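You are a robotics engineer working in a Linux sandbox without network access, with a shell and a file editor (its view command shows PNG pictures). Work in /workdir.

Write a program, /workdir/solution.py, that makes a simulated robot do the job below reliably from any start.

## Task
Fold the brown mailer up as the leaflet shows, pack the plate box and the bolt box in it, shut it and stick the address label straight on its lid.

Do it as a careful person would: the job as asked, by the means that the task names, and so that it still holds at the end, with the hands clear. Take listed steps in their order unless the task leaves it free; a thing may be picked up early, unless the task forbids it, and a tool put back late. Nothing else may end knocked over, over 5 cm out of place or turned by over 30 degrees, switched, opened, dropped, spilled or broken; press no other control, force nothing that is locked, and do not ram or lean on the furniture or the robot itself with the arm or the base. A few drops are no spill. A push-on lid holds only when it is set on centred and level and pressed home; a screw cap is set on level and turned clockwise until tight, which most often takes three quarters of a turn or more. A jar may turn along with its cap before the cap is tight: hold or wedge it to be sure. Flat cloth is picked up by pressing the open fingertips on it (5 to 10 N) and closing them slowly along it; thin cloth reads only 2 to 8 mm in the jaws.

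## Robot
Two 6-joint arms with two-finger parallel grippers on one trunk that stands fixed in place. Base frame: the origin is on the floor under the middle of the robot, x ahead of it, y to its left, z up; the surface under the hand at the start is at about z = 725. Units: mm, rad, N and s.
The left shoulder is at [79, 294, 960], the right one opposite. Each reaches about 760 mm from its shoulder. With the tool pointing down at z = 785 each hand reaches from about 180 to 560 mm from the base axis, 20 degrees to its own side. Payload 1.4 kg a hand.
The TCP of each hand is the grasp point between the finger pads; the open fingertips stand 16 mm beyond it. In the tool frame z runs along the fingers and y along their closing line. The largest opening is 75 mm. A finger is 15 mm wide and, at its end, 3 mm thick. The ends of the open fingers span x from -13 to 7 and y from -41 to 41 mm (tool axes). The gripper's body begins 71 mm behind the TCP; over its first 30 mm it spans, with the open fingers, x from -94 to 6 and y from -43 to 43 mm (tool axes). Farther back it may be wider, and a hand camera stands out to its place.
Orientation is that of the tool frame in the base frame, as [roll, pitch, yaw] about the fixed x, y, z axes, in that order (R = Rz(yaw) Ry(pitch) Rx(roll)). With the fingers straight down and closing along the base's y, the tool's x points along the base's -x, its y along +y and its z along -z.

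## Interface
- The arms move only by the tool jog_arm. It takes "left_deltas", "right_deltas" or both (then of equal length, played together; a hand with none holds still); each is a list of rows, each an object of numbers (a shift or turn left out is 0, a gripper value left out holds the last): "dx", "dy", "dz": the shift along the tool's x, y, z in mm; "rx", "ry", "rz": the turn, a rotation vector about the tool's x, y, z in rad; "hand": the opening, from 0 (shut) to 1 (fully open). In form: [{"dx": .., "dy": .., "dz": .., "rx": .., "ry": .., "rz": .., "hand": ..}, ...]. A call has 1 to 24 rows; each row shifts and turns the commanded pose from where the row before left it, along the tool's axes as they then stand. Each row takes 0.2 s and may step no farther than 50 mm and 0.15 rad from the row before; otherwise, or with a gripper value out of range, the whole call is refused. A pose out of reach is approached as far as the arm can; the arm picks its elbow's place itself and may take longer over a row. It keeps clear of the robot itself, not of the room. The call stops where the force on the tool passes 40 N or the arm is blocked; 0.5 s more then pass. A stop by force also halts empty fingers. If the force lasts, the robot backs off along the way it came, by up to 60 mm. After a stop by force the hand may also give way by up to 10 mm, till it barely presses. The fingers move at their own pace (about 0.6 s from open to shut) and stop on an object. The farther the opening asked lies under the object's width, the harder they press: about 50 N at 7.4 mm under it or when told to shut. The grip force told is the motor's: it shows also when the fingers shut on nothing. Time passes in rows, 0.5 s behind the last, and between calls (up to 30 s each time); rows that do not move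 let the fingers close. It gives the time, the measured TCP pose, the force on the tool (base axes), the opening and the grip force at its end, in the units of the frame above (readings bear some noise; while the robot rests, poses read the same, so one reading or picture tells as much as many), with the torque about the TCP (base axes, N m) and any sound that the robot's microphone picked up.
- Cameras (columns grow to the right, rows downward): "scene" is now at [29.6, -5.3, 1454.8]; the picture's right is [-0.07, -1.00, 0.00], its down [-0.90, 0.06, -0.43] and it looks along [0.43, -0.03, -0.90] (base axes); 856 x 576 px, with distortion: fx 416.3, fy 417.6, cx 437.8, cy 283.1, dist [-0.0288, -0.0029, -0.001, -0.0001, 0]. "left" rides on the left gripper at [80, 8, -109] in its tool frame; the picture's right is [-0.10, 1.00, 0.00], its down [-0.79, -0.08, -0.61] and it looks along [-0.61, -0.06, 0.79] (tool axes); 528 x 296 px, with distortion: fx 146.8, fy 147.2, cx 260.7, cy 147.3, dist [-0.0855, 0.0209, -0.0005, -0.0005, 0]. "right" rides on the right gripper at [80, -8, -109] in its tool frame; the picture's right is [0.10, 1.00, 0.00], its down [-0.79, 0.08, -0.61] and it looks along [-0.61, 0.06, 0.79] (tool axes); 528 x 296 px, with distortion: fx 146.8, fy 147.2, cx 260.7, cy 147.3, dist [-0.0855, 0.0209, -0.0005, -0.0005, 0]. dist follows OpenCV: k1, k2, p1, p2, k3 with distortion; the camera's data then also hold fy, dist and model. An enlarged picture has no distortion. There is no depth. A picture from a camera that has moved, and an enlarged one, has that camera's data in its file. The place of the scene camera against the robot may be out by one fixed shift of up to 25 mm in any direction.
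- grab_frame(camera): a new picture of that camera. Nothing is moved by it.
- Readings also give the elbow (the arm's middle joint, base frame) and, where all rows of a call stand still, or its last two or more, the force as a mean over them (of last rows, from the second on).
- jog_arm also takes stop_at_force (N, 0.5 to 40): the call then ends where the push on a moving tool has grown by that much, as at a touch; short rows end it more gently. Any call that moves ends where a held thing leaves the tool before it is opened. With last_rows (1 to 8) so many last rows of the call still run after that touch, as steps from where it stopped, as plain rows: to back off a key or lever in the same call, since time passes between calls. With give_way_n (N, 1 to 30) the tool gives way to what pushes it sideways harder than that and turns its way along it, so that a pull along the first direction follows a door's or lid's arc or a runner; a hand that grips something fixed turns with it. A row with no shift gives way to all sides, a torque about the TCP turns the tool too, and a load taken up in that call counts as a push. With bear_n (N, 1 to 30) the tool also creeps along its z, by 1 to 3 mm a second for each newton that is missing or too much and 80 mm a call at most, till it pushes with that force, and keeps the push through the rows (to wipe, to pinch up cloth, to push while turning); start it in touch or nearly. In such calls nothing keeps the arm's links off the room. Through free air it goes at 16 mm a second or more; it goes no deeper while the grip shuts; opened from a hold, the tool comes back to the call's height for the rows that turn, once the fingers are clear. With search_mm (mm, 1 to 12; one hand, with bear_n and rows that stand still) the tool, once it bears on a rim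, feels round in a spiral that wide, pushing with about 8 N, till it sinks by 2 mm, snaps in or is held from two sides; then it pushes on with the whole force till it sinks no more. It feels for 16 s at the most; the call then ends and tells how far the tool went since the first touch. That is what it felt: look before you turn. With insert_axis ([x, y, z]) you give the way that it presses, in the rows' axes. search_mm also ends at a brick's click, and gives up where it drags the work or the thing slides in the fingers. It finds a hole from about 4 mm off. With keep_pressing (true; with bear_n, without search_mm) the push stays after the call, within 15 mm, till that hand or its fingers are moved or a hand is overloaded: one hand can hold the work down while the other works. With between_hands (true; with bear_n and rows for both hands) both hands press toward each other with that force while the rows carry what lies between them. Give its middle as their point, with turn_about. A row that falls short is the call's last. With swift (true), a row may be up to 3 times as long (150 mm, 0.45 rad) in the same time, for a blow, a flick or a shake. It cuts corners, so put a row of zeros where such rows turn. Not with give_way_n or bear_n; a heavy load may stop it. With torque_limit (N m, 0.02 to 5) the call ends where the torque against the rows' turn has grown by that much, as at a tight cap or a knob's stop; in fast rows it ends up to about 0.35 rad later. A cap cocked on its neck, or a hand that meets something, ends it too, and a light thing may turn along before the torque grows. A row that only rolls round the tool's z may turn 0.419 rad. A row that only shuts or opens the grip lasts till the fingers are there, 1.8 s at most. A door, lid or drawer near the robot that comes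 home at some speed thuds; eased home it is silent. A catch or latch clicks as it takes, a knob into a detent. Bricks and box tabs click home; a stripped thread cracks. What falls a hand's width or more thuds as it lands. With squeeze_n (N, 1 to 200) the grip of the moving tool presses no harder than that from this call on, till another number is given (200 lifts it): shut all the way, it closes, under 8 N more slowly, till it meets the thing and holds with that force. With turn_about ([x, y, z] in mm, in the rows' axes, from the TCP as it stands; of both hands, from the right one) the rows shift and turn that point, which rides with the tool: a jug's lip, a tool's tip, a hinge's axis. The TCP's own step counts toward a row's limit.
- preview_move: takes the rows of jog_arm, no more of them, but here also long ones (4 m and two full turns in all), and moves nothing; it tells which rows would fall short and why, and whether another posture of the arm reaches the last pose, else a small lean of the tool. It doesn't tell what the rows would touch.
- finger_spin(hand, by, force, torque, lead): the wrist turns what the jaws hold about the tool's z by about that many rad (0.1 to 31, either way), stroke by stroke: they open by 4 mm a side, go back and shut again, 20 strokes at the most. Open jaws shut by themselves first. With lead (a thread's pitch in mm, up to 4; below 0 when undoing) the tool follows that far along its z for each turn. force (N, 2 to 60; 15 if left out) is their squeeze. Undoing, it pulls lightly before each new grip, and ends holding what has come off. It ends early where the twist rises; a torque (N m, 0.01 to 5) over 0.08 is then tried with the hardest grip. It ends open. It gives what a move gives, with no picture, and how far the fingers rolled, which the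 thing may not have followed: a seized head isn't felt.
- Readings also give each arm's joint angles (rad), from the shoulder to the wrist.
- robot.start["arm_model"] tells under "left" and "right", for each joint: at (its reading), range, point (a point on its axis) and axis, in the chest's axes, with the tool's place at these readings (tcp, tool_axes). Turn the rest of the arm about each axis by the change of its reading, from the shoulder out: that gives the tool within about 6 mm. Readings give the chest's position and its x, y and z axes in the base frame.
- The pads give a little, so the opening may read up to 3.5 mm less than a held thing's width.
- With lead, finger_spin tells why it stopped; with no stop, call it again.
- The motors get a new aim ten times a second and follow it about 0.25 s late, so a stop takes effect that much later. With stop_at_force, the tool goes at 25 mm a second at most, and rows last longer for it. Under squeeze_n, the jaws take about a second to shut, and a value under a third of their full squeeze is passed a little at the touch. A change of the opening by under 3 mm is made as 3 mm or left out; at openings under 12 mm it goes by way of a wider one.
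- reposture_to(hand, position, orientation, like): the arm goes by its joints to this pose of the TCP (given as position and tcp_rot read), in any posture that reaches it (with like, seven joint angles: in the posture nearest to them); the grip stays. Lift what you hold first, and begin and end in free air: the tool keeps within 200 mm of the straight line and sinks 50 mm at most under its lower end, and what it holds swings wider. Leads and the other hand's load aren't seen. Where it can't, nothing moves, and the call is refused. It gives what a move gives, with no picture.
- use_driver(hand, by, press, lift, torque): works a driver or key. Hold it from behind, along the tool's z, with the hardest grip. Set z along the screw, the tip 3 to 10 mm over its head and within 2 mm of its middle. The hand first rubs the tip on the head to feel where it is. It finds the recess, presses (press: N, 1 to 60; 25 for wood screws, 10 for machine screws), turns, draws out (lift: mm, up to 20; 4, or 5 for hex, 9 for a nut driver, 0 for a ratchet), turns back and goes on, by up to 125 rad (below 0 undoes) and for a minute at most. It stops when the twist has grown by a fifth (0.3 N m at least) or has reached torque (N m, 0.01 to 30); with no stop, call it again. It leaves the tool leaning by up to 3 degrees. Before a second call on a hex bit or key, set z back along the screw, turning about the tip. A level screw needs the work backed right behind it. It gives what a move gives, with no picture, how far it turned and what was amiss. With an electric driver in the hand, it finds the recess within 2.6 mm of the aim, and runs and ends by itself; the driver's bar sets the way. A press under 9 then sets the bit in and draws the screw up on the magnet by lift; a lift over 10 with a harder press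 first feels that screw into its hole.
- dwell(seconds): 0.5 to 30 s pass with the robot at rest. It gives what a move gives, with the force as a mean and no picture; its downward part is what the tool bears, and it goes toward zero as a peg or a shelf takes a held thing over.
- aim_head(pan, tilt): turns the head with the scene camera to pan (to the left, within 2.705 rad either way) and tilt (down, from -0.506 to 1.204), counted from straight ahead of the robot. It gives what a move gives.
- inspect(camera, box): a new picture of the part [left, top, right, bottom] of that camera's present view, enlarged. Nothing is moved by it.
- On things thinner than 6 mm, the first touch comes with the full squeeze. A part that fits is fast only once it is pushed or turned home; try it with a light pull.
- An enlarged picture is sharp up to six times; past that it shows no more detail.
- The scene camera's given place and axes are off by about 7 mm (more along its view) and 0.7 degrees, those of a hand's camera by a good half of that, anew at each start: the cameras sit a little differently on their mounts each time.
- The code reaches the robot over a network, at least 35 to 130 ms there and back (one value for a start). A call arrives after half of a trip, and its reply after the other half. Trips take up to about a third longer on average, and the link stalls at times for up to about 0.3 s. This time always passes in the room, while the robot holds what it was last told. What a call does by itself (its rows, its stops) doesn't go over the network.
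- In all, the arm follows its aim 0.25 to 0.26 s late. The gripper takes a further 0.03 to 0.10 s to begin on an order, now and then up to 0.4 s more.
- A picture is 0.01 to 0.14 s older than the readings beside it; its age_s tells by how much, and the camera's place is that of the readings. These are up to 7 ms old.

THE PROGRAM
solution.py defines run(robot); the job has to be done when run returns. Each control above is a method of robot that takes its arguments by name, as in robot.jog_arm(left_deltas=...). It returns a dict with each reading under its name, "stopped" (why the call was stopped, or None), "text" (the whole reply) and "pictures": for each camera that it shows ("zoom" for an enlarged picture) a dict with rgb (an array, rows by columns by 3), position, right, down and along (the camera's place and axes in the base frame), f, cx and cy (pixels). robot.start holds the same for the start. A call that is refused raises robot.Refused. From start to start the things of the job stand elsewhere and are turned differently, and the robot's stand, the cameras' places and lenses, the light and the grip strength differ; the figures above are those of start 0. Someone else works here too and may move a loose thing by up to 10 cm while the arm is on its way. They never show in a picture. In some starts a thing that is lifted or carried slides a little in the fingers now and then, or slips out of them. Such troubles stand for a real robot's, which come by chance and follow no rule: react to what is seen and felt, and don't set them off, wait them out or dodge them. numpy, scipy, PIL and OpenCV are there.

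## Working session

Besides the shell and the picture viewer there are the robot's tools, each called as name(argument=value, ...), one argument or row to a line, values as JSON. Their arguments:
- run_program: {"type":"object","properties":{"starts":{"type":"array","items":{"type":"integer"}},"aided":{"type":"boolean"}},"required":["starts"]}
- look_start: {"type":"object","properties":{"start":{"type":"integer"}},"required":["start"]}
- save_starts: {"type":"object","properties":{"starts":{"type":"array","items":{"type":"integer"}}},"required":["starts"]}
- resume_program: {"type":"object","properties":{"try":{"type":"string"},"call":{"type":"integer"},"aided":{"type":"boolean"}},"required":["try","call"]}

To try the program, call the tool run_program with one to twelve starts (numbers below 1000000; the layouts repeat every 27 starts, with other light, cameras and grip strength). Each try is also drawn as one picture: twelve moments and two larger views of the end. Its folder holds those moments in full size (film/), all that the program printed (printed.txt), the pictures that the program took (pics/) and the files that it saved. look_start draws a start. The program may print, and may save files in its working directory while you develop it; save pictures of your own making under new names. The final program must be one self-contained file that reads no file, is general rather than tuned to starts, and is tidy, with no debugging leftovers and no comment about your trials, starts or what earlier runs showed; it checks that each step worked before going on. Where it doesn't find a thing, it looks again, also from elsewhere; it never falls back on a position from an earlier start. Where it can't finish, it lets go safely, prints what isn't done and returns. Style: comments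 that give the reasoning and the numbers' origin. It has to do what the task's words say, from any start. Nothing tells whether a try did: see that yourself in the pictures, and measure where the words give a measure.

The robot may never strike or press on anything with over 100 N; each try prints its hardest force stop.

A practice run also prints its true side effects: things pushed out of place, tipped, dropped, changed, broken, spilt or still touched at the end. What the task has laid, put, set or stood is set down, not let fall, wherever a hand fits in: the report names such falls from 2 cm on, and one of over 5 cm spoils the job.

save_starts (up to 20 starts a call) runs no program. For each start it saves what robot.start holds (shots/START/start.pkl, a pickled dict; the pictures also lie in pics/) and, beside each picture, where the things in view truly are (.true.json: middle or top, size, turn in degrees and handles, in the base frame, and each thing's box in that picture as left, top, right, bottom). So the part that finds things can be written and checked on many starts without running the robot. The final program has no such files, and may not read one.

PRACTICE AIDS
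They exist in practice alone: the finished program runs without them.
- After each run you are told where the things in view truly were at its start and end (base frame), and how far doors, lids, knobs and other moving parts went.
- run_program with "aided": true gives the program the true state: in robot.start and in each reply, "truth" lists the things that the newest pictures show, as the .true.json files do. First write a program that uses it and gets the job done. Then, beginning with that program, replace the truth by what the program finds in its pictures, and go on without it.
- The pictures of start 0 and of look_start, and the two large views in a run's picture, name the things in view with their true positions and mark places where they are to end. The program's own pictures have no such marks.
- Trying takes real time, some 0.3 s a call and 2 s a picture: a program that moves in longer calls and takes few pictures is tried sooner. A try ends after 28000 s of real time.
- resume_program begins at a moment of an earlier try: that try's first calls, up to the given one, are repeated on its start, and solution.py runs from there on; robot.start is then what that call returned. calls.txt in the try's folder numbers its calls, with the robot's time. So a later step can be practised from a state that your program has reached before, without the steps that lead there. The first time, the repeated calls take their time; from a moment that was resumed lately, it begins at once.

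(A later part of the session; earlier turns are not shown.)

```bash
cd /workdir && sed -n 1,280p src/a_base.py
```

```text
import contextlib
import itertools
import re

import cv2
import numpy as np
from scipy import ndimage
from scipy.spatial import cKDTree
from scipy.spatial.transform import Rotation

UP = np.array([0.0, 0.0, 1.0])
HANDS = ("left", "right")
OTHER = {"left": "right", "right": "left"}
# The sign of the mailer's x on each hand's side (x runs to the robot's right, y to the lid).
SIDE = {"left": -1, "right": 1}


class GiveUp(Exception):
    """The job cannot go on; the text says what is not done."""


class Blocked(Exception):
    """A move ended before its last row."""


# ---------------------------------------------------------------- geometry

def vec(*v):
    return np.array(v, float)


def unit(v):
    return v / np.maximum(np.linalg.norm(v, axis=-1, keepdims=True), 1e-12)


def turn(rotvec):
    return cv2.Rodrigues(np.asarray(rotvec, float))[0]


def rotvec(R):
    return Rotation.from_matrix(R).as_rotvec()


def sin(deg):
    return np.sin(np.radians(deg))


def cos(deg):
    return np.cos(np.radians(deg))


def wrap(deg):
    return (deg + 180) % 360 - 180


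def yawed(deg):
    return Rotation.from_rotvec(np.radians(deg)[..., None] * UP).as_matrix()


def axes(z, x):
    """The tool attitude with its fingers along z and its camera side as near to x as can be."""
    z = unit(np.asarray(z, float))
    x = unit(x - z * (x @ z))
    return np.column_stack([x, np.cross(z, x), z])


def pointing(azimuth, tilt, camera):
    """Fingers `tilt` degrees off straight down towards `azimuth`, the camera on the side `camera`."""
    return axes(vec(cos(azimuth) * sin(tilt), sin(azimuth) * sin(tilt), -cos(tilt)),
                vec(cos(camera), sin(camera), 0))


class Frame:
    """A place on the table, or an array of them: an origin and a turn about the vertical."""

    def __init__(self, origin, yaw):
        self.origin, self.yaw = np.asarray(origin, float), np.asarray(yaw, float)
        self.R = yawed(self.yaw)

    def __call__(self, *p):
        return self.origin + (self.R @ np.asarray(p[0] if len(p) == 1 else p, float)[..., None])[..., 0]

    def __getitem__(self, index):
        return Frame(self.origin[index], self.yaw[index])

    def local(self, p):
        return ((np.asarray(p, float) - self.origin)[..., None, :] @ self.R)[..., 0, :]

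    def inverse(self):
        return Frame(self.local(np.zeros(3)), -self.yaw)


def cheapest_chain(costs, links):
    """One option for each station, such that their costs and those of the links between them sum to least."""
    total, choices = costs[0], []
    for cost in costs[1:]:
        ways = total + links
        choices.append(ways.argmin(1))
        total = cost + ways.min(1)
    chain = [total.argmin()]
    for choice in choices[::-1]:
        chain.insert(0, choice[chain[0]])
    return chain, total.min()


# ---------------------------------------------------------------- the arms

# The middle of the shut fingertips in the tool frame (task sheet: 16 mm beyond the TCP).
TIP = vec(1, 0, 16)
OPEN = 75.0
# The edge of the gripper's body behind the fingers' straight side (task sheet).
PALM = vec(6, 0, -71)


def fingertip(R, towards, opening=OPEN):
    """The tool point at the tip of that finger which lies towards the given direction. The tip is
    12 mm wide, so a leaning finger stands on its lower corner."""
    return TIP + vec(-6 * np.clip(R[2, 0] / 0.15, -1, 1), np.sign(R[:, 1] @ towards) * (opening / 2 + 1), 0)


def leading(R, push):
    """The point of the shut fingertips (12 by 5 mm) that comes first in the direction `push`."""
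    return TIP + np.clip(unit(push) @ R / 0.3, -1, 1) * (6, 2.5, 0)


def _attitudes(step=13):
    tilts = np.arange(0, 80, step)
    ways = [(a, t) for t in tilts for a in np.linspace(0, 360, int(360 * sin(t) / step) + 1, endpoint=False)]
    return np.array([pointing(a, t, a) @ yawed(roll) for a, t in ways for roll in range(0, 360, 20)])


# All attitudes with the fingers pointing below the level, and what it costs to swing from one to another.
ATTITUDES = _attitudes()
SWING = np.degrees(np.arccos(np.clip((np.inner(*[ATTITUDES.reshape(-1, 9).astype(np.float32)] * 2) - 1) / 2, -1, 1)))
SWING_COST = np.where(SWING < 25, 0.02 * SWING ** 2, np.inf)


class Aim:
    """A waypoint, or an array of them: tool point `at` on `point` with attitude R, exerting `force` there."""

    def __init__(self, point, R, opening=None, force=None, at=TIP):
        self.point, self.R, self.opening, self.at = np.asarray(point, float), R, opening, at
        self.force = np.zeros(3) if force is None else np.asarray(force, float)

    @property
    def tcp(self):
        return self.point - self.R @ self.at

    def moved(self, shift, opening=None, force=None):
        return Aim(self.point + shift, self.R, self.opening if opening is None else opening, force, self.at)

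    def placed(self, frame):
        """The same waypoint, given in `frame` (or in each of many), in base coordinates."""
        return Aim(frame(self.point), frame.R @ self.R, self.opening, frame.R @ self.force, self.at)


class Arm:
    """Kinematics of one arm, with its link lengths taken from robot.start["arm_model"]."""

    JOINTS = [0, 1, 3, 4, 5, 6]       # the third of the seven readings is no joint and stays 0
    # N m per rad: the torque read over how far each joint stays behind its command.
    # The links bend by another 6 % of that, which only the hand's camera shows.
    STIFFNESS = vec(80, 80, 80, 10, 10, 10) / 1.06

    # What the calibration may find, as standard deviations: offsets of the six joints (degrees), a shift
    # of the whole arm (mm), and the hand camera's shift (mm) and turn (degrees) on its mount.
    SLACK = vec(1, 1, 1, 4, 4, 4, 10, 10, 10, 3, 3, 3, 0.4, 0.4, 0.4)

    def __init__(self, model, chest):
        self.errors = np.zeros(len(self.SLACK))
        self.load = np.zeros((0, 4))       # balls that fill what the hand carries
        pick = lambda key: np.array(model[key], float)[self.JOINTS]
        self.rest, self.range = pick("at"), pick("range")
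        self.points, self.axes = pick("point") + chest, unit(pick("axis"))
        self.crosses = np.cross(np.eye(3), self.axes[:, None])
        self.tcp = np.array(model["tcp"]) + chest
        u, _, v = np.linalg.svd(np.array(model["tool_axes"]).T)
        self.R = u @ v
        # With all joints at zero the arm stands upright, which lays its lengths bare.
        p, R, pts, axs = self.chain(np.zeros(6))
        self.sign = -np.sign(axs[0, 2])
        self.foot, self.shoulder = pts[0], pts[1]
        self.upper = np.linalg.norm(pts[2] - pts[1])
        fore = pts[3] - pts[2]
        self.fore, self.crank = np.linalg.norm(fore), np.arctan2(fore[0], fore[2])
        wrist = vec(pts[5, 0], pts[4, 1], pts[4, 2])
        self.neck, self.wrist = np.linalg.norm(wrist - pts[3]), R.T @ (wrist - p)

    def chain(self, q):
        """TCP poses and the joints' points and axes, for joint angles of any leading shape."""
        R, t, pts, axs = np.eye(3) + 0 * q[..., :1, None], 0 * q[..., :3], [], []
        for i, (point, axis, cross) in enumerate(zip(self.points, self.axes, self.crosses)):
            pts.append(R @ point + t)
            axs.append(R @ axis)
            angle = q[..., i, None, None] - self.rest[i]
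            R = R + R @ (np.sin(angle) * cross + (1 - np.cos(angle)) * (cross @ cross))
            t = pts[-1] - R @ point
        return R @ self.tcp + t, R @ self.R, np.stack(pts, -2), np.stack(axs, -2)

    def solve(self, p, R, true=True):
        """Joint readings for true (or read) TCP poses of any leading shape, their least distance from a
        limit (negative if out of reach), and the places of shoulder, elbow, wrist pitch joint and wrist."""
        dot = lambda a, b: (a * b).sum(-1)
        offsets, shift = np.radians(self.errors[:6]) * true, self.errors[6:9] * true
        wrist = p - shift + R @ self.wrist
        azimuth = np.arctan2(wrist[..., 1] - self.foot[1], wrist[..., 0] - self.foot[0])
        out = np.stack([np.cos(azimuth), np.sin(azimuth), 0 * azimuth], -1)
        across = np.cross(UP, out)
        z, x = R[..., 2], R[..., 0]
        pitch = np.arctan2(dot(z, out), z[..., 2]) % (2 * np.pi)
        neck = np.sin(pitch)[..., None] * out + np.cos(pitch)[..., None] * UP
        joint = wrist - self.neck * neck
        shoulder = vec(*self.foot[:2], self.shoulder[2]) + (self.shoulder[0] - self.foot[0]) * out
        r, h = dot(joint - shoulder, out), (joint - shoulder)[..., 2]
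        bend = (r * r + h * h - self.upper ** 2 - self.fore ** 2) / (2 * self.upper * self.fore)
        gamma = np.arccos(np.clip(bend, -1, 1))
        q2 = np.arctan2(r, h) - np.arctan2(self.fore * np.sin(gamma), self.upper + self.fore * np.cos(gamma))
        q3 = gamma - self.crank
        x0 = np.cos(pitch)[..., None] * out - np.sin(pitch)[..., None] * UP
        q = np.stack([-self.sign * azimuth, q2, q3, pitch - q2 - q3,
                      np.arccos(np.clip(-self.sign * dot(z, across), -1, 1)),
                      -self.sign * np.arctan2(dot(np.cross(x0, x), z), dot(x0, x))], -1) - offsets
        margin = np.minimum(q - self.range[:, 0], self.range[:, 1] - q).min(-1)
        # A nearly stretched elbow counts as a limit too: there the arm cannot push along itself.
        margin = np.minimum(margin, 3 * (0.94 - bend))
        elbow = shoulder + self.upper * (np.sin(q2)[..., None] * out + np.cos(q2)[..., None] * UP)
        return q, margin, np.stack([shoulder, elbow, joint, wrist], -2) + shift

    def place(self, q, errors=None):
        """The true pose at these joint readings."""
        errors = self.errors if errors is None else errors
        p, R = self.chain(q + np.radians(errors[:6]))[:2]
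        return p + errors[6:9], R

    def true(self, p, R, errors=None):
        """The true pose for a pose as it is read."""
        q = self.solve(p, R, False)[0]
        (p0, R0), (p1, R1) = self.chain(q)[:2], self.place(q, errors)
        return p + p1 - p0, R1 @ R0.T @ R

    def command(self, aim):
        """The pose to command so that the soft joints, once bent, give the aim's pose and force."""
        q = self.solve(aim.tcp, aim.R)[0]
        p0, R0, pts, axs = self.chain(q + np.radians(self.errors[:6]))
        levers = np.cross(axs, (aim.point - self.errors[6:9])[..., None, :] - pts)
        p1, R1 = self.chain(q + (levers * aim.force[..., None, :]).sum(-1) / 1000 / self.STIFFNESS)[:2]
        return aim.tcp + p1 - p0 - self.errors[6:9], R1 @ np.swapaxes(R0, -1, -2) @ aim.R


def hand_balls(opening):
    """Balls (x, y, z, radius; tool frame) that fill fingers, slide, motor and camera."""
    finger = [(1, 1, 13, 3), (-4, 3, 0, 6), (-2, 4, -15, 7), (-20, 4, -12, 6), (-2, 7, -32, 9),
              (-22, 7, -32, 9), (-42, 6, -32, 8)]
    balls = [(x, s * (opening / 2 + y), z, r) for x, y, z, r in finger for s in (-1, 1)]
    balls += [(x, s * (opening / 2 + 10), -58, 13) for x in (-6, -32, -58, -85) for s in (-1, 1)]
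    balls += [(x, y, -86, 20) for x in (-12, -44, -76) for y in (-26, 0, 26)]
    balls += [(-44, 0, -120, 34), (-44, 0, -166, 40), (10, 0, -127, 9), (35, 0, -127, 9),
              (60, 0, -127, 9), (86, 0, -126, 22)]
    return np.array(balls, float)


LINKS = 11       # so many of an arm's balls, the last, fill the wrist's motor and the links


def arm_balls(arm, p, R, opening):
    """Centres (leading shape of p, ball, 3) and radii of the balls that fill a whole arm."""
    hand = np.vstack([hand_balls(opening), arm.load])
    joints = arm.solve(p, R)[2]
    t = np.linspace(0.2, 1, 5)[:, None]
    links = [joints[..., i, None, :] * (1 - t) + joints[..., i + 1, None, :] * t for i in (0, 1)]
    shoulder, elbow, joint, wrist = np.moveaxis(joints, -2, 0)
    motor = wrist + 65 * unit(np.cross(wrist - joint, np.cross(elbow - shoulder, joint - elbow)))
    centres = p[..., None, :] + hand[:, :3] @ np.swapaxes(R, -1, -2)
    return np.concatenate([centres, motor[..., None, :]] + links, -2), np.r_[hand[:, 3], 35, np.full(10, 42.0)]


def gap(a, b):
    """The least distance between two sets of balls."""
    distance = np.linalg.norm(a[0][..., :, None, :] - b[0][..., None, :, :], axis=-1)
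    return (distance - a[1][:, None] - b[1]).min((-1, -2))
```

```bash
cd /workdir && ls runs/126_start2 | grep -v -E 'look|pkl' | head -30; tail -5 runs/126_start2/printed.txt | cut -c1-300; cat > tmp/hf.py <<'E'
import re,glob,numpy as np,collections
H=collections.Counter(); big=[]
for f in sorted(glob.glob('runs/12[56]_start*/verbose.txt'))+sorted(glob.glob('runs/11[57]_start*/verbose.txt')):
    for l in open(f):
        for m in re.finditer(r' ([lr]) e\[([^]]*)\] F\[([^]]*)\] w62/0',l):
            F=np.array(m[3].split(),float); n=np.linalg.norm(F); H[int(n//2*2)]+=1
            if n>28: big.append((f[5:-12],l.strip()[:150]))
print(sorted(H.items()))
for b in big[:30]: print(*b)
E
python3 tmp/hf.py; grep -h "passed its limit" runs/1[01]*/log.txt runs/12[0-5]*/log.txt | grep -v BLOCKED | sed -E 's/.*row [0-9]+ \(([a-z]+) hand.*limit at ([0-9]+) N.*/\1 \2/' | sort | uniq -c
```

```text
calls.txt
film
film.png
log.txt
marks.txt
pics
printed.txt
solution.py
strip0.jpg
strip1.jpg
verbose.txt
[(0, 654), (2, 314), (4, 58), (6, 13), (8, 133), (10, 171), (12, 120), (14, 2744), (16, 3504), (18, 843), (20, 877), (22, 525), (24, 262), (26, 249), (28, 76), (30, 10), (32, 11), (34, 6)]
125_start22 627s track:1789 l e[-3 -3 -3] F[-1 -1 28] w62/0 r e[1 3 -4] F[-1 2 -3] w3/18 | back=6 lid=2 Rwing=28
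125_start22 631s track:1789 l e[-2 0 -2] F[-0 -2 28] w62/0 r e[5 4 -6] F[-1 6 -4] w3/18 | back=55
125_start22 632s track:1789 l e[-2 -1 -2] F[-2 -1 28] w62/0 r e[7 3 -6] F[2 4 -0] w3/18 | back=71 Rwing=24
125_start22 651s track:1789 l e[-2 -1 -2] F[-1 -1 28] w62/0 r e[1 3 3] F[1 3 -1] w3/18
125_start22 652s track:1789 l e[-2 0 -2] F[-1 -1 28] w62/0 r e[3 3 3] F[1 3 0] w3/19 | Rwing=17
125_start25 839s hold:1568 r e[4 -2 -3] F[-2 0 28] w62/0
125_start25 842s fold_back:1868 l e[-1 2 -1] F[-0 3 -2] w50/0 r e[4 -2 -3] F[-2 -1 28] w62/0
125_start25 844s fold_back:1869 l e[0 2 1] F[1 -1 0] w7/0 r e[4 -2 -3] F[-2 1 28] w62/0
125_start25 845s fold_back:1870 l e[3 2 4] F[0 -1 2] w2/18 r e[4 -2 -3] F[-2 0 28] w62/0 | Lwing=26
125_start25 848s track:1789 l e[-0 4 -8] F[0 2 -3] w3/18 r e[4 -2 -3] F[-1 -2 28] w62/0 | back=20 lid=6
125_start25 856s fold_back:1875 l e[-2 -1 -3] F[-1 -3 0] w3/19 r e[4 -2 -3] F[-2 1 28] w62/0 | back=40 Lwing=26 lid=3
125_start25 872s track:1789 l e[0 2 3] F[-2 5 -0] w3/18 r e[3 -4 -3] F[-1 -2 28] w62/0
125_start25 874s track:1789 l e[-2 2 2] F[-2 -0 1] w3/18 r e[3 -3 -3] F[-1 -2 29] w62/0 | Lwing=16
125_start25 875s track:1789 l e[-4 3 2] F[-3 3 2] w3/18 r e[3 -3 -3] F[1 -2 30] w62/0 | Lwing=10
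125_start25 878s track:1789 l e[-11 7 -1] F[-4 1 3] w3/19 r e[3 -4 -3] F[-0 -2 28] w62/0 | Lwing=-6 Router=0 M[407 -17 727]-97
125_start25 879s track:1789 l e[-12 10 3] F[-4 2 3] w3/19 r e[3 -4 -2] F[-2 0 28] w62/0 | Lwing=-10 Rbe=-2 Rwing=56
125_start25 1414s hold:1568 l e[-4 6 62] F[-3 -0 28] w62/0
125_start6 1814s fold_back:1883 l e[-5 -3 -6] F[-1 -0 0] w30/0 r e[2 -2 -5] F[1 -0 28] w62/0 | Lwing=5 lid=2
125_start8 813s track:1789 l e[-1 -1 -2] F[-0 -1 28] w62/0 r e[1 2 -4] F[-1 -1 -2] w3/30 | back=6 lid=2
125_start8 834s track:1789 l e[-1 -1 -2] F[1 0 29] w62/0 r e[1 1 -0] F[-1 2 -1] w3/13
125_start8 839s track:1789 l e[-1 -1 -2] F[1 -0 28] w62/0 r e[12 6 -3] F[3 2 3] w3/14 | Lbe=-2 Rwing=-4
125_start8 853s fold_back:1883 l e[-1 -1 -2] F[0 1 28] w62/0 r e[5 -1 -4] F[1 -1 0] w30/0 | Rwing=5
126_start25 1067s track:1814 l e[-1 -1 -4] F[-2 -1 28] w62/0 r e[-0 -1 2] F[-1 2 -1] w3/12
126_start3 1153s track:1814 l e[-7 -3 -14] F[0 2 -1] w3/18 r e[3 1 -2] F[-2 -1 28] w62/0 | back=74 Lwing=25
126_start5 956s fold_back:1903 l e[-2 -3 -2] F[1 1 28] w62/0 r e[-2 3 3] F[0 -0 -0] w7/0 | Rwing=25
126_start5 960s track:1814 l e[-2 -1 -1] F[-0 -1 28] w62/0 r e[ 1 6 -10] F[-0 -2 -3] w2/28 | back=20 lid=4
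126_start5 966s track:1814 l e[-2 -1 -2] F[1 -2 29] w62/0 r e[6 5 -6] F[-0 5 -2] w3/12 | back=79 Rwing=20
126_start5 981s hold:1580 l e[-1 -1 -2] F[1 2 28] w62/0
126_start5 983s track:1814 l e[-2 -0 -2] F[-0 -1 28] w62/0 r e[-1 3 2] F[1 0 1] w3/12
126_start5 985s track:1814 l e[-1 -0 -2] F[0 -2 28] w62/0 r e[1 5 2] F[1 2 1] w3/12 | lid=4 Rwing=17
      6 left 40
      3 left 41
      7 right 40
      4 right 41
      1 right 44
```

```bash
cd /workdir && for f in runs/1[01]*/verbose.txt runs/12[0-5]*/verbose.txt runs/0[5-9]*/verbose.txt; do [ -f $f ] && grep -B1 "passed its limit" $f | grep -v -E "BLOCKED|^--|STOP" | sed -E 's/\(the readings.*//; s/the force on the tool passed its limit//' | paste - - | sed "s|^|${f:5:12} |" | cut -c1-210; done | head -50; grep -n "stops so far" -r runs/126_start2/* | head -3; ls runs/126_start2/film | head -3; head -5 runs/126_start2/calls.txt
```

```text
115_start19/ 1148s latch_side:1927 r e[-3 -9 -3] F[5 -4 29] w10/28 	1149s stopped in row 5 (right hand):  at 41 N 
115_start19/ 1196s latch_side:1927 l e[-4 -7 -11] F[3 5 16] w61/0 r e[ 0 -11 -3] F[5 -3 35] w10/28 	1197s stopped in row 3 (right hand):  at 41 N 
115_start22/ 440s pry:1756 l e[-0 1 -0] F[0 -0 20] w66/9 r e[2 -1 -2] F[-1 1 15] w62/0 	442s stopped in row 9 (right hand):  at 40 N 
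117_start17/  travel left attempt 10 lack 0 need 20	1052s stopped in row 18 (left hand):  at 40 N 
117_start22/ 353s pry:1785 l e[-1 1 -1] F[2 2 16] w62/0 r e[-0 -0 -0] F[-1 1 19] w75/0 	354s stopped in row 2 (left hand):  at 40 N 
120_start14/ 349s pry:1785 l e[1 5 2] F[2 -5 20] w66/14 r e[2 -2 -2] F[-0 1 16] w62/0 	351s stopped in row 8 (left hand):  at 40 N 
125_start1/v 1818s roll_side:1967 l e[7 5 11] F[-1 -5 11] w37/11 r e[0 1 -2] F[-0 1 20] w62/0 | Linner=113 Ltop=6	1820s stopped in row 4 (right hand):  at 40 N 
125_start25/ 1051s roll_side:1967 l e[3 -6 2] F[-1 -5 7] w39/7 r e[2 -1 -1] F[0 1 23] w62/0 	1052s stopped in row 2 (right hand):  at 40 N 
125_start25/ 1449s latch_side:2007 l e[-11 -6 0] F[-0 1 24] w62/0 r e[ 6 -12 -1] F[ 4 -10 30] w48/25 | Router=52	1451s stopped in row 5 (right hand):  at 41 N 
125_start3/v 170s draw:1751 l e[3 -9 -0] F[1 -7 11] w0/39 r e[7 13 -1] F[4 4 13] w0/38 | M[366 -20 726]159	172s stopped in row 6 (right hand):  at 40 N 
125_start6/v 206s draw:1751 l e[1 15 -2] F[1 11 15] w0/36 r e[3 -4 -4] F[-0 -8 12] w0/40 | M[507 28 726]75	207s stopped in row 5 (right hand):  at 40 N 
125_start6/v 882s pry:1816 l e[0 4 -1] F[0 -5 18] w58/0 r e[1 -2 -3] F[1 0 15] w62/0 	883s stopped in row 2 (left hand):  at 41 N 
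125_start6/v 941s pry:1816 l e[1 4 -1] F[-3 -5 21] w58/0 r e[1 -2 -3] F[0 -0 15] w62/0 	942s stopped in row 1 (left hand):  at 41 N 
125_start6/v  reset left	2710s stopped in row 2 (left hand):  at 41 N 
runs/126_start2/solution.py:2688:    extra = [e for e in extra if not e.startswith('stops so far')]
00_0s.png
01_54s.png
02_118s.png
1 2.0 s jog_arm
2 5.4 s jog_arm
3 6.5 s aim_head
4 6.5 s grab_frame
5 7.1 s grab_frame
```

```bash
cd /workdir && grep -h END runs/126*/log.txt; nproc; X='look|approach' ./V 126_start7 '^12[4-9][0-9]s' 16
```

```text
END real 2957s cpu 223s sim 2432s calls 1555
END real 345s cpu 21s sim 391s calls 243
END real 3294s cpu 221s sim 2134s calls 1075
END real 1956s cpu 61s sim 1422s calls 740
END real 1958s cpu 142s sim 1365s calls 715
END real 2882s cpu 202s sim 1791s calls 899
END real 3546s cpu 335s sim 2880s calls 1784
END real 2725s cpu 182s sim 1954s calls 962
END real 3811s cpu 273s sim 2452s calls 1228
END real 2596s cpu 170s sim 1671s calls 901
END real 2321s cpu 143s sim 1708s calls 887
END real 2183s cpu 123s sim 1484s calls 749
2
1272s stopped in row 4 (left hand): the arm was blocked
 STOP l F[0 -1 1] T[-1 0 0] q[16 31 0 146 -50 103 13] m0.50 r F[1 0 0] T[1 -0 0] q[48 43 0 104 -4 123 40] m0.95 {}
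 BLOCKED the right side wall is not locked: stopped in row 4 (left hand): the arm was blocked
1287 recover l e[2 -0 0] F[0 -0 3] w9/52 r e[4 1 -4] F[-0 1 -0] w32/0 | Rbe=89 Rfe=89 Rinner=77 Router=52 Rtop=15
1290 recover l e[-0 -1 -3] F[1 0 -1] w23/0 | Ltop=89
 reset left
 reset right
 true/seen | err [-11 4] -0.3
== 1302s right side wall locked RETRY
== 1302s right side roll
 arranged [421 118] -91 worth [26]
1316 hold_wall l e[0 1 3] F[0 0 0] w32/0 
1319 hold_wall l e[-0 0 1] F[-0 -0 0] w9/37 | Linner=92
1322 hold_wall l e[-1 -6 -5] F[1 -0 11] w9/37 
 true/seen Rbe=89/94 Rfe=89/90 Rinner=76/60! Router=51/49 Rtop=15/29! | err [-10 4] 0.7
1325 roll_side l e[-1 -6 -5] F[1 -1 12] w9/37 r e[1 -2 0] F[1 0 -0] w75/0 
```

```bash
cd /workdir && sed -n 1,150p src/g_moves.py
```

```text
# ---------------------------------------------------------------- the folds, as aims in the mailer's frame
#
# A crease keeps about 0.58 of the angle that it is held at for some seconds, so all flaps are overfolded.
# The long creases yield at about 0.33 N m, the wings' at 0.15 and the ears' at 0.05; the forces follow
# from that. Each class has `work`, the aims by hand that decide where the mailer may lie for it.

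AWAY = vec(0, 1, 0)


def mirrored(hand, x, y, z, azimuth, tilt, camera, opening=0, force=0):
    """An aim that is given for the left hand, or its mirror image for the right one."""
    if hand == "right":
        x, azimuth, camera = -x, 180 - azimuth, 180 - camera
    return Aim((x, y, z), pointing(azimuth, tilt, camera), opening, -force * UP)


class Pry:
    """Raises a flat flap: one fingertip stands just inside its crease, the other squeezes its cut edge, and
    the hand rolls about the first. The slight roll at the start sets the outer fingertip on the table."""

    def __init__(self, hand, hinge, length, side, lean):
        self.hand, self.hinge, self.length, self.wide = hand, hinge, length, min(length + 18, OPEN)
        self.R = hinge.astride(90 - 2.3, side, lean)
        self.stand = Aim(hinge.at(0, -max(9, 66 - length), -CARD / 2), self.R, self.wide, at=self.inner(self.wide))
        self.work = {hand: [Aim(self.stand.point, hinge.astride(88 + roll, side, lean), self.wide, -20 * UP, self.stand.at)
                            for roll in (0, 15, 30, 44, 50)]}

    def inner(self, opening):
        return fingertip(self.R, -self.hinge.flat, opening)


class FrontFold:
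    """One finger goes under the pried front wall and pushes it over; the other stays ahead of the wall."""

    def __init__(self, hand, first=0, over=142):
        self.hand, side, hinge = hand, vec(-SIDE[hand], 0, 0), crease("front", {}, x=SIDE[hand] * 70)

        def finger(point, attack, force=None):
            R = hinge.astride(attack, side, 38)
            return Aim(point, R, 40, force, fingertip(R, hinge.flat, 40))
        # At about 140 degrees the ears meet the side flaps.
        self.arc = [finger(hinge.at(a, np.interp(a, (20, 60), (52, 45)), np.interp(a, (20, 60), (12, 2.5))), np.interp(a, (50, 130), (60, 90)),
                           np.interp(a, (25, 50), (2, 6)) * hinge.normal(a)) for a in np.linspace(max(first, 32), over, 16)]
        self.entry = [finger(hinge.at(0, r, -z), 60) for r, z in ((76, 50), (76, 36), (72, 8), (52, 8))]
        if first > 32:
            self.entry = [self.arc[0].moved(out * hinge.along(first) - 10 * hinge.normal(first)) for out in (55, 0)]
        self.out = [finger(hinge.at(a, r, 6), 75) for a, r in ((120, 45), (100, 45), (78, 45), (80, 100))]
        self.work = {hand: self.entry + self.arc[1::2], OTHER[hand]: [mirrored(OTHER[hand], -35, 25, CARD, 120, 12, -90, 62, 22)]}
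        self.shapes = [{"front": a} for a in (90, 120, over)]


class BackFold:
    """A pried wing, lightly pinched, is the handle by which lid and back wall are swung over."""

    def __init__(self, hand, angles, over=142):
        self.hand, self.over, self.flat = hand, over, angles["back"] < 15
        self.pries = [Pry(hand, crease(f"{hand} wing", {}, y=y), 54.5, AWAY, lean) for y, lean in ((202, 42), (188, 46), (202, 30))]
        self.entry = [self.grip(0, 0, 50, 76, 30), self.grip(0, 0, 50, 68, 4), self.grip(0, 0, 50, 24, 4)]
        self.pinch = [self.grip(0, 0, opening, 24, 5 + (opening == 0)) for opening in (40, 30, 20, 10, 7, 0)]
        start = 3 if self.flat else min(angles["back"], 62)
        self.first, self.second = self.arc(start, start + 17, 84), self.arc(46, 84, over)
        if not self.flat:
            # After a fold that fell short the wing stands free in the air.
            spot = crease(f"{hand} wing", angles, y=192).at(angles[f"{hand} wing"], 24)
            self.pinch = [Aim(spot, self.first[0].R, opening) for opening in (50, 20, 0)]
            self.entry = [self.pinch[0].moved(-back * self.first[0].R[:, 2]) for back in (65, 0)]
        # The other hand must be able to stand on the base, and then on its side flap.
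        self.work = {hand: self.entry + self.first[::3] + self.second[::-3],
                     OTHER[hand]: [mirrored(OTHER[hand], *stand, 62, 26) for stand in ((0, -25, CARD, 90, 12, -90), (-148, -19, CARD, 0, 24, 0))]}

    def grip(self, angle, force=0.0, opening=0, radius=22, under=None):
        # The wing bends and turns in the pinch on the way, which keeps the wrist within its range.
        lean, bend = np.interp(angle, (0, 20, 85, 125), (26, 20, -25, -42)), np.interp(angle, (0, 70, 142), (27, 24, -12))
        wall, wing = crease("back", {}), crease(f"{self.hand} wing", {"back": angle}, y=192)
        R = wing.astride(bend, wall.along(angle), lean)
        point = wing.at(bend, radius, 2) if under is None else wing.at(0, radius, -under)
        return Aim(point, R, opening, force * wall.normal(angle), fingertip(R, -wing.normal(bend), opening))

    def arc(self, start, loaded, end):
        return [self.grip(a, np.interp(a, (start, loaded), (0.3, 2.6))) for a in np.linspace(start, end, int((end - start) / 8) + 1)]


class SideRoll:
    """One finger lifts the pried side and bends its inner wall over; then the other finger backs the outer
    wall, and the hand shuts on both. Last, the palm presses the tabs into their slots."""

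    def __init__(self, hand, first=0, bent=0):
        """`first` and `bent` are the angles that outer and inner wall have kept from an earlier go."""
        self.hand, self.root = hand, crease(f"{hand} outer", {}, y=29)
        self.entry = [self.finger(self.root.at(0, r, -z), 48, 0) for r, z in ((150, 40), (141, 6), (120, 6))]
        # The inner crease gives by some 25 degrees under the push. The finger moves down the inner wall as
        # soon as it can, lest that wall slip away under it.
        bent = max(bent, 15)
        self.lift = [self.pushing(up, bent + np.interp(up, (0, 25), (9, 25)), 50, np.interp(up, (15, 45), (1.8, 2.2)),
                                  OPEN if first > 15 else np.interp(up, (35, 75), (0, OPEN)), np.interp(up, (15, 45), (50, 32)), np.interp(up, (0, 35), (12, 1)))
                     for up in np.linspace(max(first, 4), 84, 12)]
        self.bend = [self.pushing(87, over, attack, 150 / radius, OPEN, radius, lean=lean)
                     for over, attack, radius, lean in ((46, 52, 37, 33), (58, 57, 43, 38), (70, 62, 48, 43), (82, 66, 50, 48)) if over > min(bent + 20, 80)]
        self.close = [self.closing(over) for over in (88, 100, 110, 120, 130, 142, 155, 168) if over > min(bent, 115)]
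        if bent > 60 and first > 15:
            # A push on so bent an inner wall would bend it on, not raise the outer one.
            self.bend = self.bend * int(bent < 80)
            R = self.root.astride(62, AWAY, 48)
            self.lift = [Aim(self.root.at(up, 48, 2), R, OPEN, 3.5 * self.root.normal(up), fingertip(R, self.root.flat)) for up in np.linspace(min(first, 80), 88, 8)]
        if first > 15:
            self.entry = [self.lift[0].moved(15 * self.root.flat - back * self.lift[0].R[:, 2]) for back in (50, 0)]
        shut = Aim(self.root.at(90, 17, -3.2), self.close[-1].R, 0, at=self.close[-1].at * (1, 0, 1))
        self.palm = shut.tcp + shut.R @ PALM
        rolled = [Aim(self.palm, self.attitude(roll), 20, -24 * UP, PALM) for roll in (0, 22)]
        self.work = {hand: self.entry + (self.lift + self.bend + self.close)[::2] + rolled}
        self.stand = {OTHER[hand]: [mirrored(OTHER[hand], -59, -25, CARD, 90, 12, -90, 62, 22)]}
        # The back ear lies under the lid's wing, which leaves the hand about one way to fold it.
        self.ear = {hand: [mirrored(hand, -149, 68, 25, 0, 52, -84), mirrored(hand, -64, 48, 25, 49, 52, -35)]}

    def attitude(self, roll):
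        return self.root.astride(90 + roll, AWAY, 48)

    def shape(self, up, over):
        """The side's creases with its outer wall at `up` and its inner wall bent by `over` against that."""
        top = np.interp(over, (0, 40, 125, 180), (0, 10, 10, 60))
        return {f"{self.hand} outer": up, f"{self.hand} top": top, f"{self.hand} inner": over - top}

    def finger(self, point, attack, opening, force=None, lean=30):
        R = self.root.astride(attack, AWAY, lean)
        return Aim(point, R, opening, force, fingertip(R, self.root.normal(attack), opening))

    def on_wall(self, up, over, radius, behind=1.0):
        return outside(self.shape(up, over), f"{self.hand} inner", SIDE[self.hand] * (177.4 + radius), 29, behind)

    def pushing(self, up, over, attack, force, opening, radius=50, behind=1.0, lean=30):
        point, normal = self.on_wall(up, over, radius, behind)
        return self.finger(point, attack, opening, force * normal, lean)

    def closing(self, over):
        """The outer fingertip on the outer wall, with the inner one where it bends the inner wall to `over`."""
        attack, point = np.interp(over, (90, 135, 160), (66, 84, 90)), self.on_wall(88, over, np.interp(over, (85, 140), (51, 43)))[0]
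        opening = ((self.root.at(88, 42, CARD / 2) - point) @ self.root.flat) / sin(attack) - 1
        inner = self.finger(point, attack, opening, lean=48)
        at = fingertip(inner.R, self.root.flat, opening)
        return Aim(inner.tcp + inner.R @ at, inner.R, opening, np.interp(over, (110, 170), (-4, 0)) * UP, at)


def front_grip():
    """The right hand's pinch on the front wall. It leans far outwards, clear of lid and wings."""
    hinge = crease("front", {}, x=45)
    return Aim(hinge.at(90, 36), hinge.astride(90, vec(-1, 0, 0), 42), 24)
```

```bash
cd /workdir && grep -v "^ *travel.*lack 0" runs/126_start13/verbose.txt | cut -c1-230 | head -40
```

```text
 search 0.90 [491 259 725] -89
 sight plate box scene [314 624 735] 82.6 local [-369 -168 10] -8.8
 sight label scene [443 -185 800] -53.2 local [443 -58 75] 35.4
13s travel:1521 l e[-1 -1 -1] F[-0 -1 -1] w75/0 | M[486 255 726]-89
18s travel:1521 l e[-0 1 1] F[1 -1 -1] w75/0 
 sight bolt box scene [541 603 735] -58.6 local [-343 58 10] 30.1
20s travel:1521 l e[-3 -0 -1] F[-1 1 2] w75/0 
23s travel:1521 l e[0 -1 1] F[2 1 0] w0/40 
29s travel:1521 l e[1 -1 -3] F[0 0 0] w0/40 
34s travel:1521 l e[-1 -1 2] F[1 -1 -0] w0/40 
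38s travel:1521 l e[2 0 -2] F[1 0 1] w0/40 
43s travel:1521 l e[-2 -1 -4] F[-0 0 1] w0/40 
48s travel:1521 l e[-1 -2 0] F[-1 -2 0] w0/40 
53s travel:1521 l e[1 -3 -4] F[-0 2 0] w0/39 
59s travel:1521 l e[-2 -1 -4] F[-1 0 -0] w0/39 
65s travel:1521 l e[-1 1 3] F[-0 1 1] w0/40 
67s calibrate:1448 l e[-1 2 3] F[1 -0 6] w0/40 
69s let_go:1585 l e[-1 -2 -3] F[-0 -1 -1] w0/40 
71s travel:1521 l e[-0 2 -0] F[-0 0 -0] w0/40 
78s travel:1521 r e[-0 -1 2] F[-3 1 0] w0/42 
83s travel:1521 r e[0 -1 -3] F[-2 1 -0] w0/42 
89s travel:1521 r e[0 1 3] F[5 -2 1] w0/42 
93s travel:1521 r e[-1 -1 -2] F[-3 1 -1] w0/42 
97s travel:1521 r e[-1 -0 3] F[-0 3 -0] w0/42 
102s travel:1521 r e[1 0 -4] F[-3 3 -0] w0/42 
107s travel:1521 r e[2 -0 3] F[2 -2 1] w0/42 
111s travel:1521 r e[2 1 -4] F[-2 2 -1] w0/42 
117s right hand out of reach, approached as far as the arm can: row 19 (row 19: the arm can't take that pose from this posture; short by 27.0 mm and 0.052 rad)
 BLOCKED step: a pose is out of reach
131s recover:2497 r e[-2 2 -3] F[0 -1 0] w14/0 
132s travel:1521 l e[-0 2 1] F[-1 1 1] w0/40 
 reset left
133s travel:1526 l e[0 1 1] F[1 0 -1] w0/40 
140s travel:1521 r e[-0 2 -7] F[1 1 1] w14/0 
 reset right
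142s travel:1526 r e[-0 -2 -2] F[0 -1 -1] w14/0 
 search 0.91 [491 259 725] -89
148s travel:1521 l e[1 -0 0] F[-1 -2 -1] w0/40 
154s travel:1521 l e[1 -1 -3] F[0 1 -1] w0/40 
160s travel:1521 l e[1 0 1] F[1 -2 0] w0/40 
```

```bash
cd /workdir && X='approach|true/seen' W=170 ./V 126_start12 '^11[0-9][0-9]s' 75
```

```text
1138s heard: click, click
1138 latch_side l e[4 2 0] F[1 1 14] w9/29 r e[-9 0 -3] F[-0 -1 21] w21/21 | Rbe=90 Rfe=90 Rinner=100 Rtop=80
1139s stopped in row 2 (right hand): the force on the tool passed its limit at 54 N 
 STOP l F[-1 1 -0] T[-1 -0 0] q[ 7 30 0 149 -50 96 3] m0.46 r F[2 0 -0] T[0 -0 0] q[58 61 0 72 27 142 45] m0.62 {'squeeze_n': 200}
 BLOCKED the right side wall is not locked: stopped in row 2 (right hand): the force on the tool passed its limit at 54 N 
1153 recover l e[0 -0 -0] F[-0 0 0] w9/29 r e[1 -1 -6] F[1 -0 -1] w45/0 | Rinner=84 Rtop=95 M[418 165 728]-91
1156 recover l e[-0 -6 -6] F[0 -0 -1] w23/0 
 reset left
 reset right
 look share 0.81 moved [-2 6] 1.3
== 1170s plate box packed
 arranged [412 166] -91 worth [-7 21 17 20 -2 12]
 grip plate box (0, 0, -10, 180) [25 8 34]
1184 settle l e[1 1 2] F[0 -0 1] w68/0 
1185 settle l e[1 0 2] F[-1 1 1] w68/0 
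 hover [-35 27 -0] -0.1 share 1.00
1187 pick l e[1 2 3] F[-0 -0 0] w68/0 
1190 pick l e[1 0 1] F[0 -0 -0] w45/16 
1192 put_in l e[2 -6 -6] F[-0 0 -3] w45/16 
 reset left
 held [110 -0 106] [126 -1 109] [0 -3 -0] share 1.00
1207 settle l e[0 -9 -6] F[-0 1 -1] w45/17 
1208 settle l e[-1 -12 -8] F[0 -1 -2] w45/16 
1209 settle l e[-1 -11 -9] F[0 -1 -2] w45/17 
1212 put_in l e[-1 -10 -4] F[1 -1 -0] w46/16 
1213 put_in l e[-2 -10 -4] F[1 -1 0] w52/0 
1216 put_in l e[0 1 -3] F[-0 -1 -0] w52/0 | M[421 165 726]-91
 look share 0.76 moved [0 2] 0.3
 sight plate box scene [448 176 738] -90.9 local [-11 33 13] -0.3
== 1219s bolt box packed
 arrange from [415 165] -91 worth [-22 -25 -34 -18 -41 -4] to [415 160] -50 worth 26
 route cost 20 space 33
1245 hold_wall r e[-1 2 4] F[0 -1 1] w24/0 
1247 hold_wall r e[-0 -0 2] F[0 -0 1] w2/31 | front=90
1251 hold_wall r e[3 -3 -5] F[-0 -2 15] w2/60 
1256 drag r e[-1 -2 3] F[0 -2 3] w2/60 | M[423 155 726]-52
1258 drag r e[0 -1 0] F[-0 -1 15] w2/60 
 look share 0.75 moved [4 -1] -1.6
 arranged [417 156] -52 worth [-215 23 -186 25 -168 -18]
1261 release r e[-1 -0 1] F[-0 0 -0] w24/0 
1263 let_go r e[-1 -2 -5] F[-1 1 -0] w24/0 
 grip bolt box (0, 180, 0, 0) [25 22 26]
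1287 settle l e[-2 1 1] F[0 2 0] w72/0 
1288 settle l e[-3 0 -0] F[-0 -1 2] w72/0 
1288 settle l e[-2 1 -0] F[-0 -0 -0] w72/0 
 hover [-2 -1 -0] -0.0 share 1.00
1290 pick l e[-0 2 3] F[-0 0 1] w72/0 
1294 pick l e[-1 0 0] F[-1 -1 -0] w49/17 
1295 put_in l e[-4 -2 -8] F[-2 -2 -1] w49/17 
 reset left
 search 0.33 [348 84 725] -51
 search 0.09 [370 129 725] 99
 held [29 0 117] [33 -9 129] [0 2 0] share 0.89
1311 settle l e[3 11 8] F[0 1 1] w49/17 | lid=15 M[349 82 727]-53
1311 settle l e[1 9 5] F[0 1 2] w49/17 | lid=12 M[339 75 726]-54
1312 settle l e[1 9 4] F[-1 1 -0] w49/17 
1313 settle l e[1 8 3] F[1 2 0] w49/17 
1315 put_in l e[3 4 3] F[1 1 -0] w49/16 | lid=8 M[329 66 726]-55
1317 put_in l e[2 5 3] F[0 0 0] w56/0 
1319 put_in l e[-1 -0 -3] F[-1 -0 -0] w56/0 | M[326 64 726]-55
 look share 0.23 moved [22 -11] -3.4
 search 0.23 [298 59 725] -52
 search 0.45 [306 52 725] -55
 look share 0.74 moved [-2 19] -0.1
== 1324s left wing folded in
 arrange from [320 65] -55 worth [-177] to [400 73] -95 worth 26
 route cost 65 space -57
1336 hold_wall r e[0 1 2] F[1 -2 1] w24/0 
1338 hold_wall r e[1 -1 1] F[0 -1 2] w2/31 
1340 hold_wall r e[1 -2 -3] F[0 0 14] w2/60 
1344 drag r e[-3 -5 2] F[1 -0 4] w2/60 | lid=6 M[396 79 726]-92
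1347 drag r e[-4 -8 -1] F[1 -2 17] w2/60 
 look share 0.83 moved [-5 -10] 3.1
 arranged [390 79] -92 worth [20]
1351 release r e[-1 -2 2] F[0 -0 0] w24/0 
```

```bash
cd /workdir && X='approach|true/seen' W=190 ./V 126_start12 '^135[0-9]s' 60
```

```text
(no output)
```

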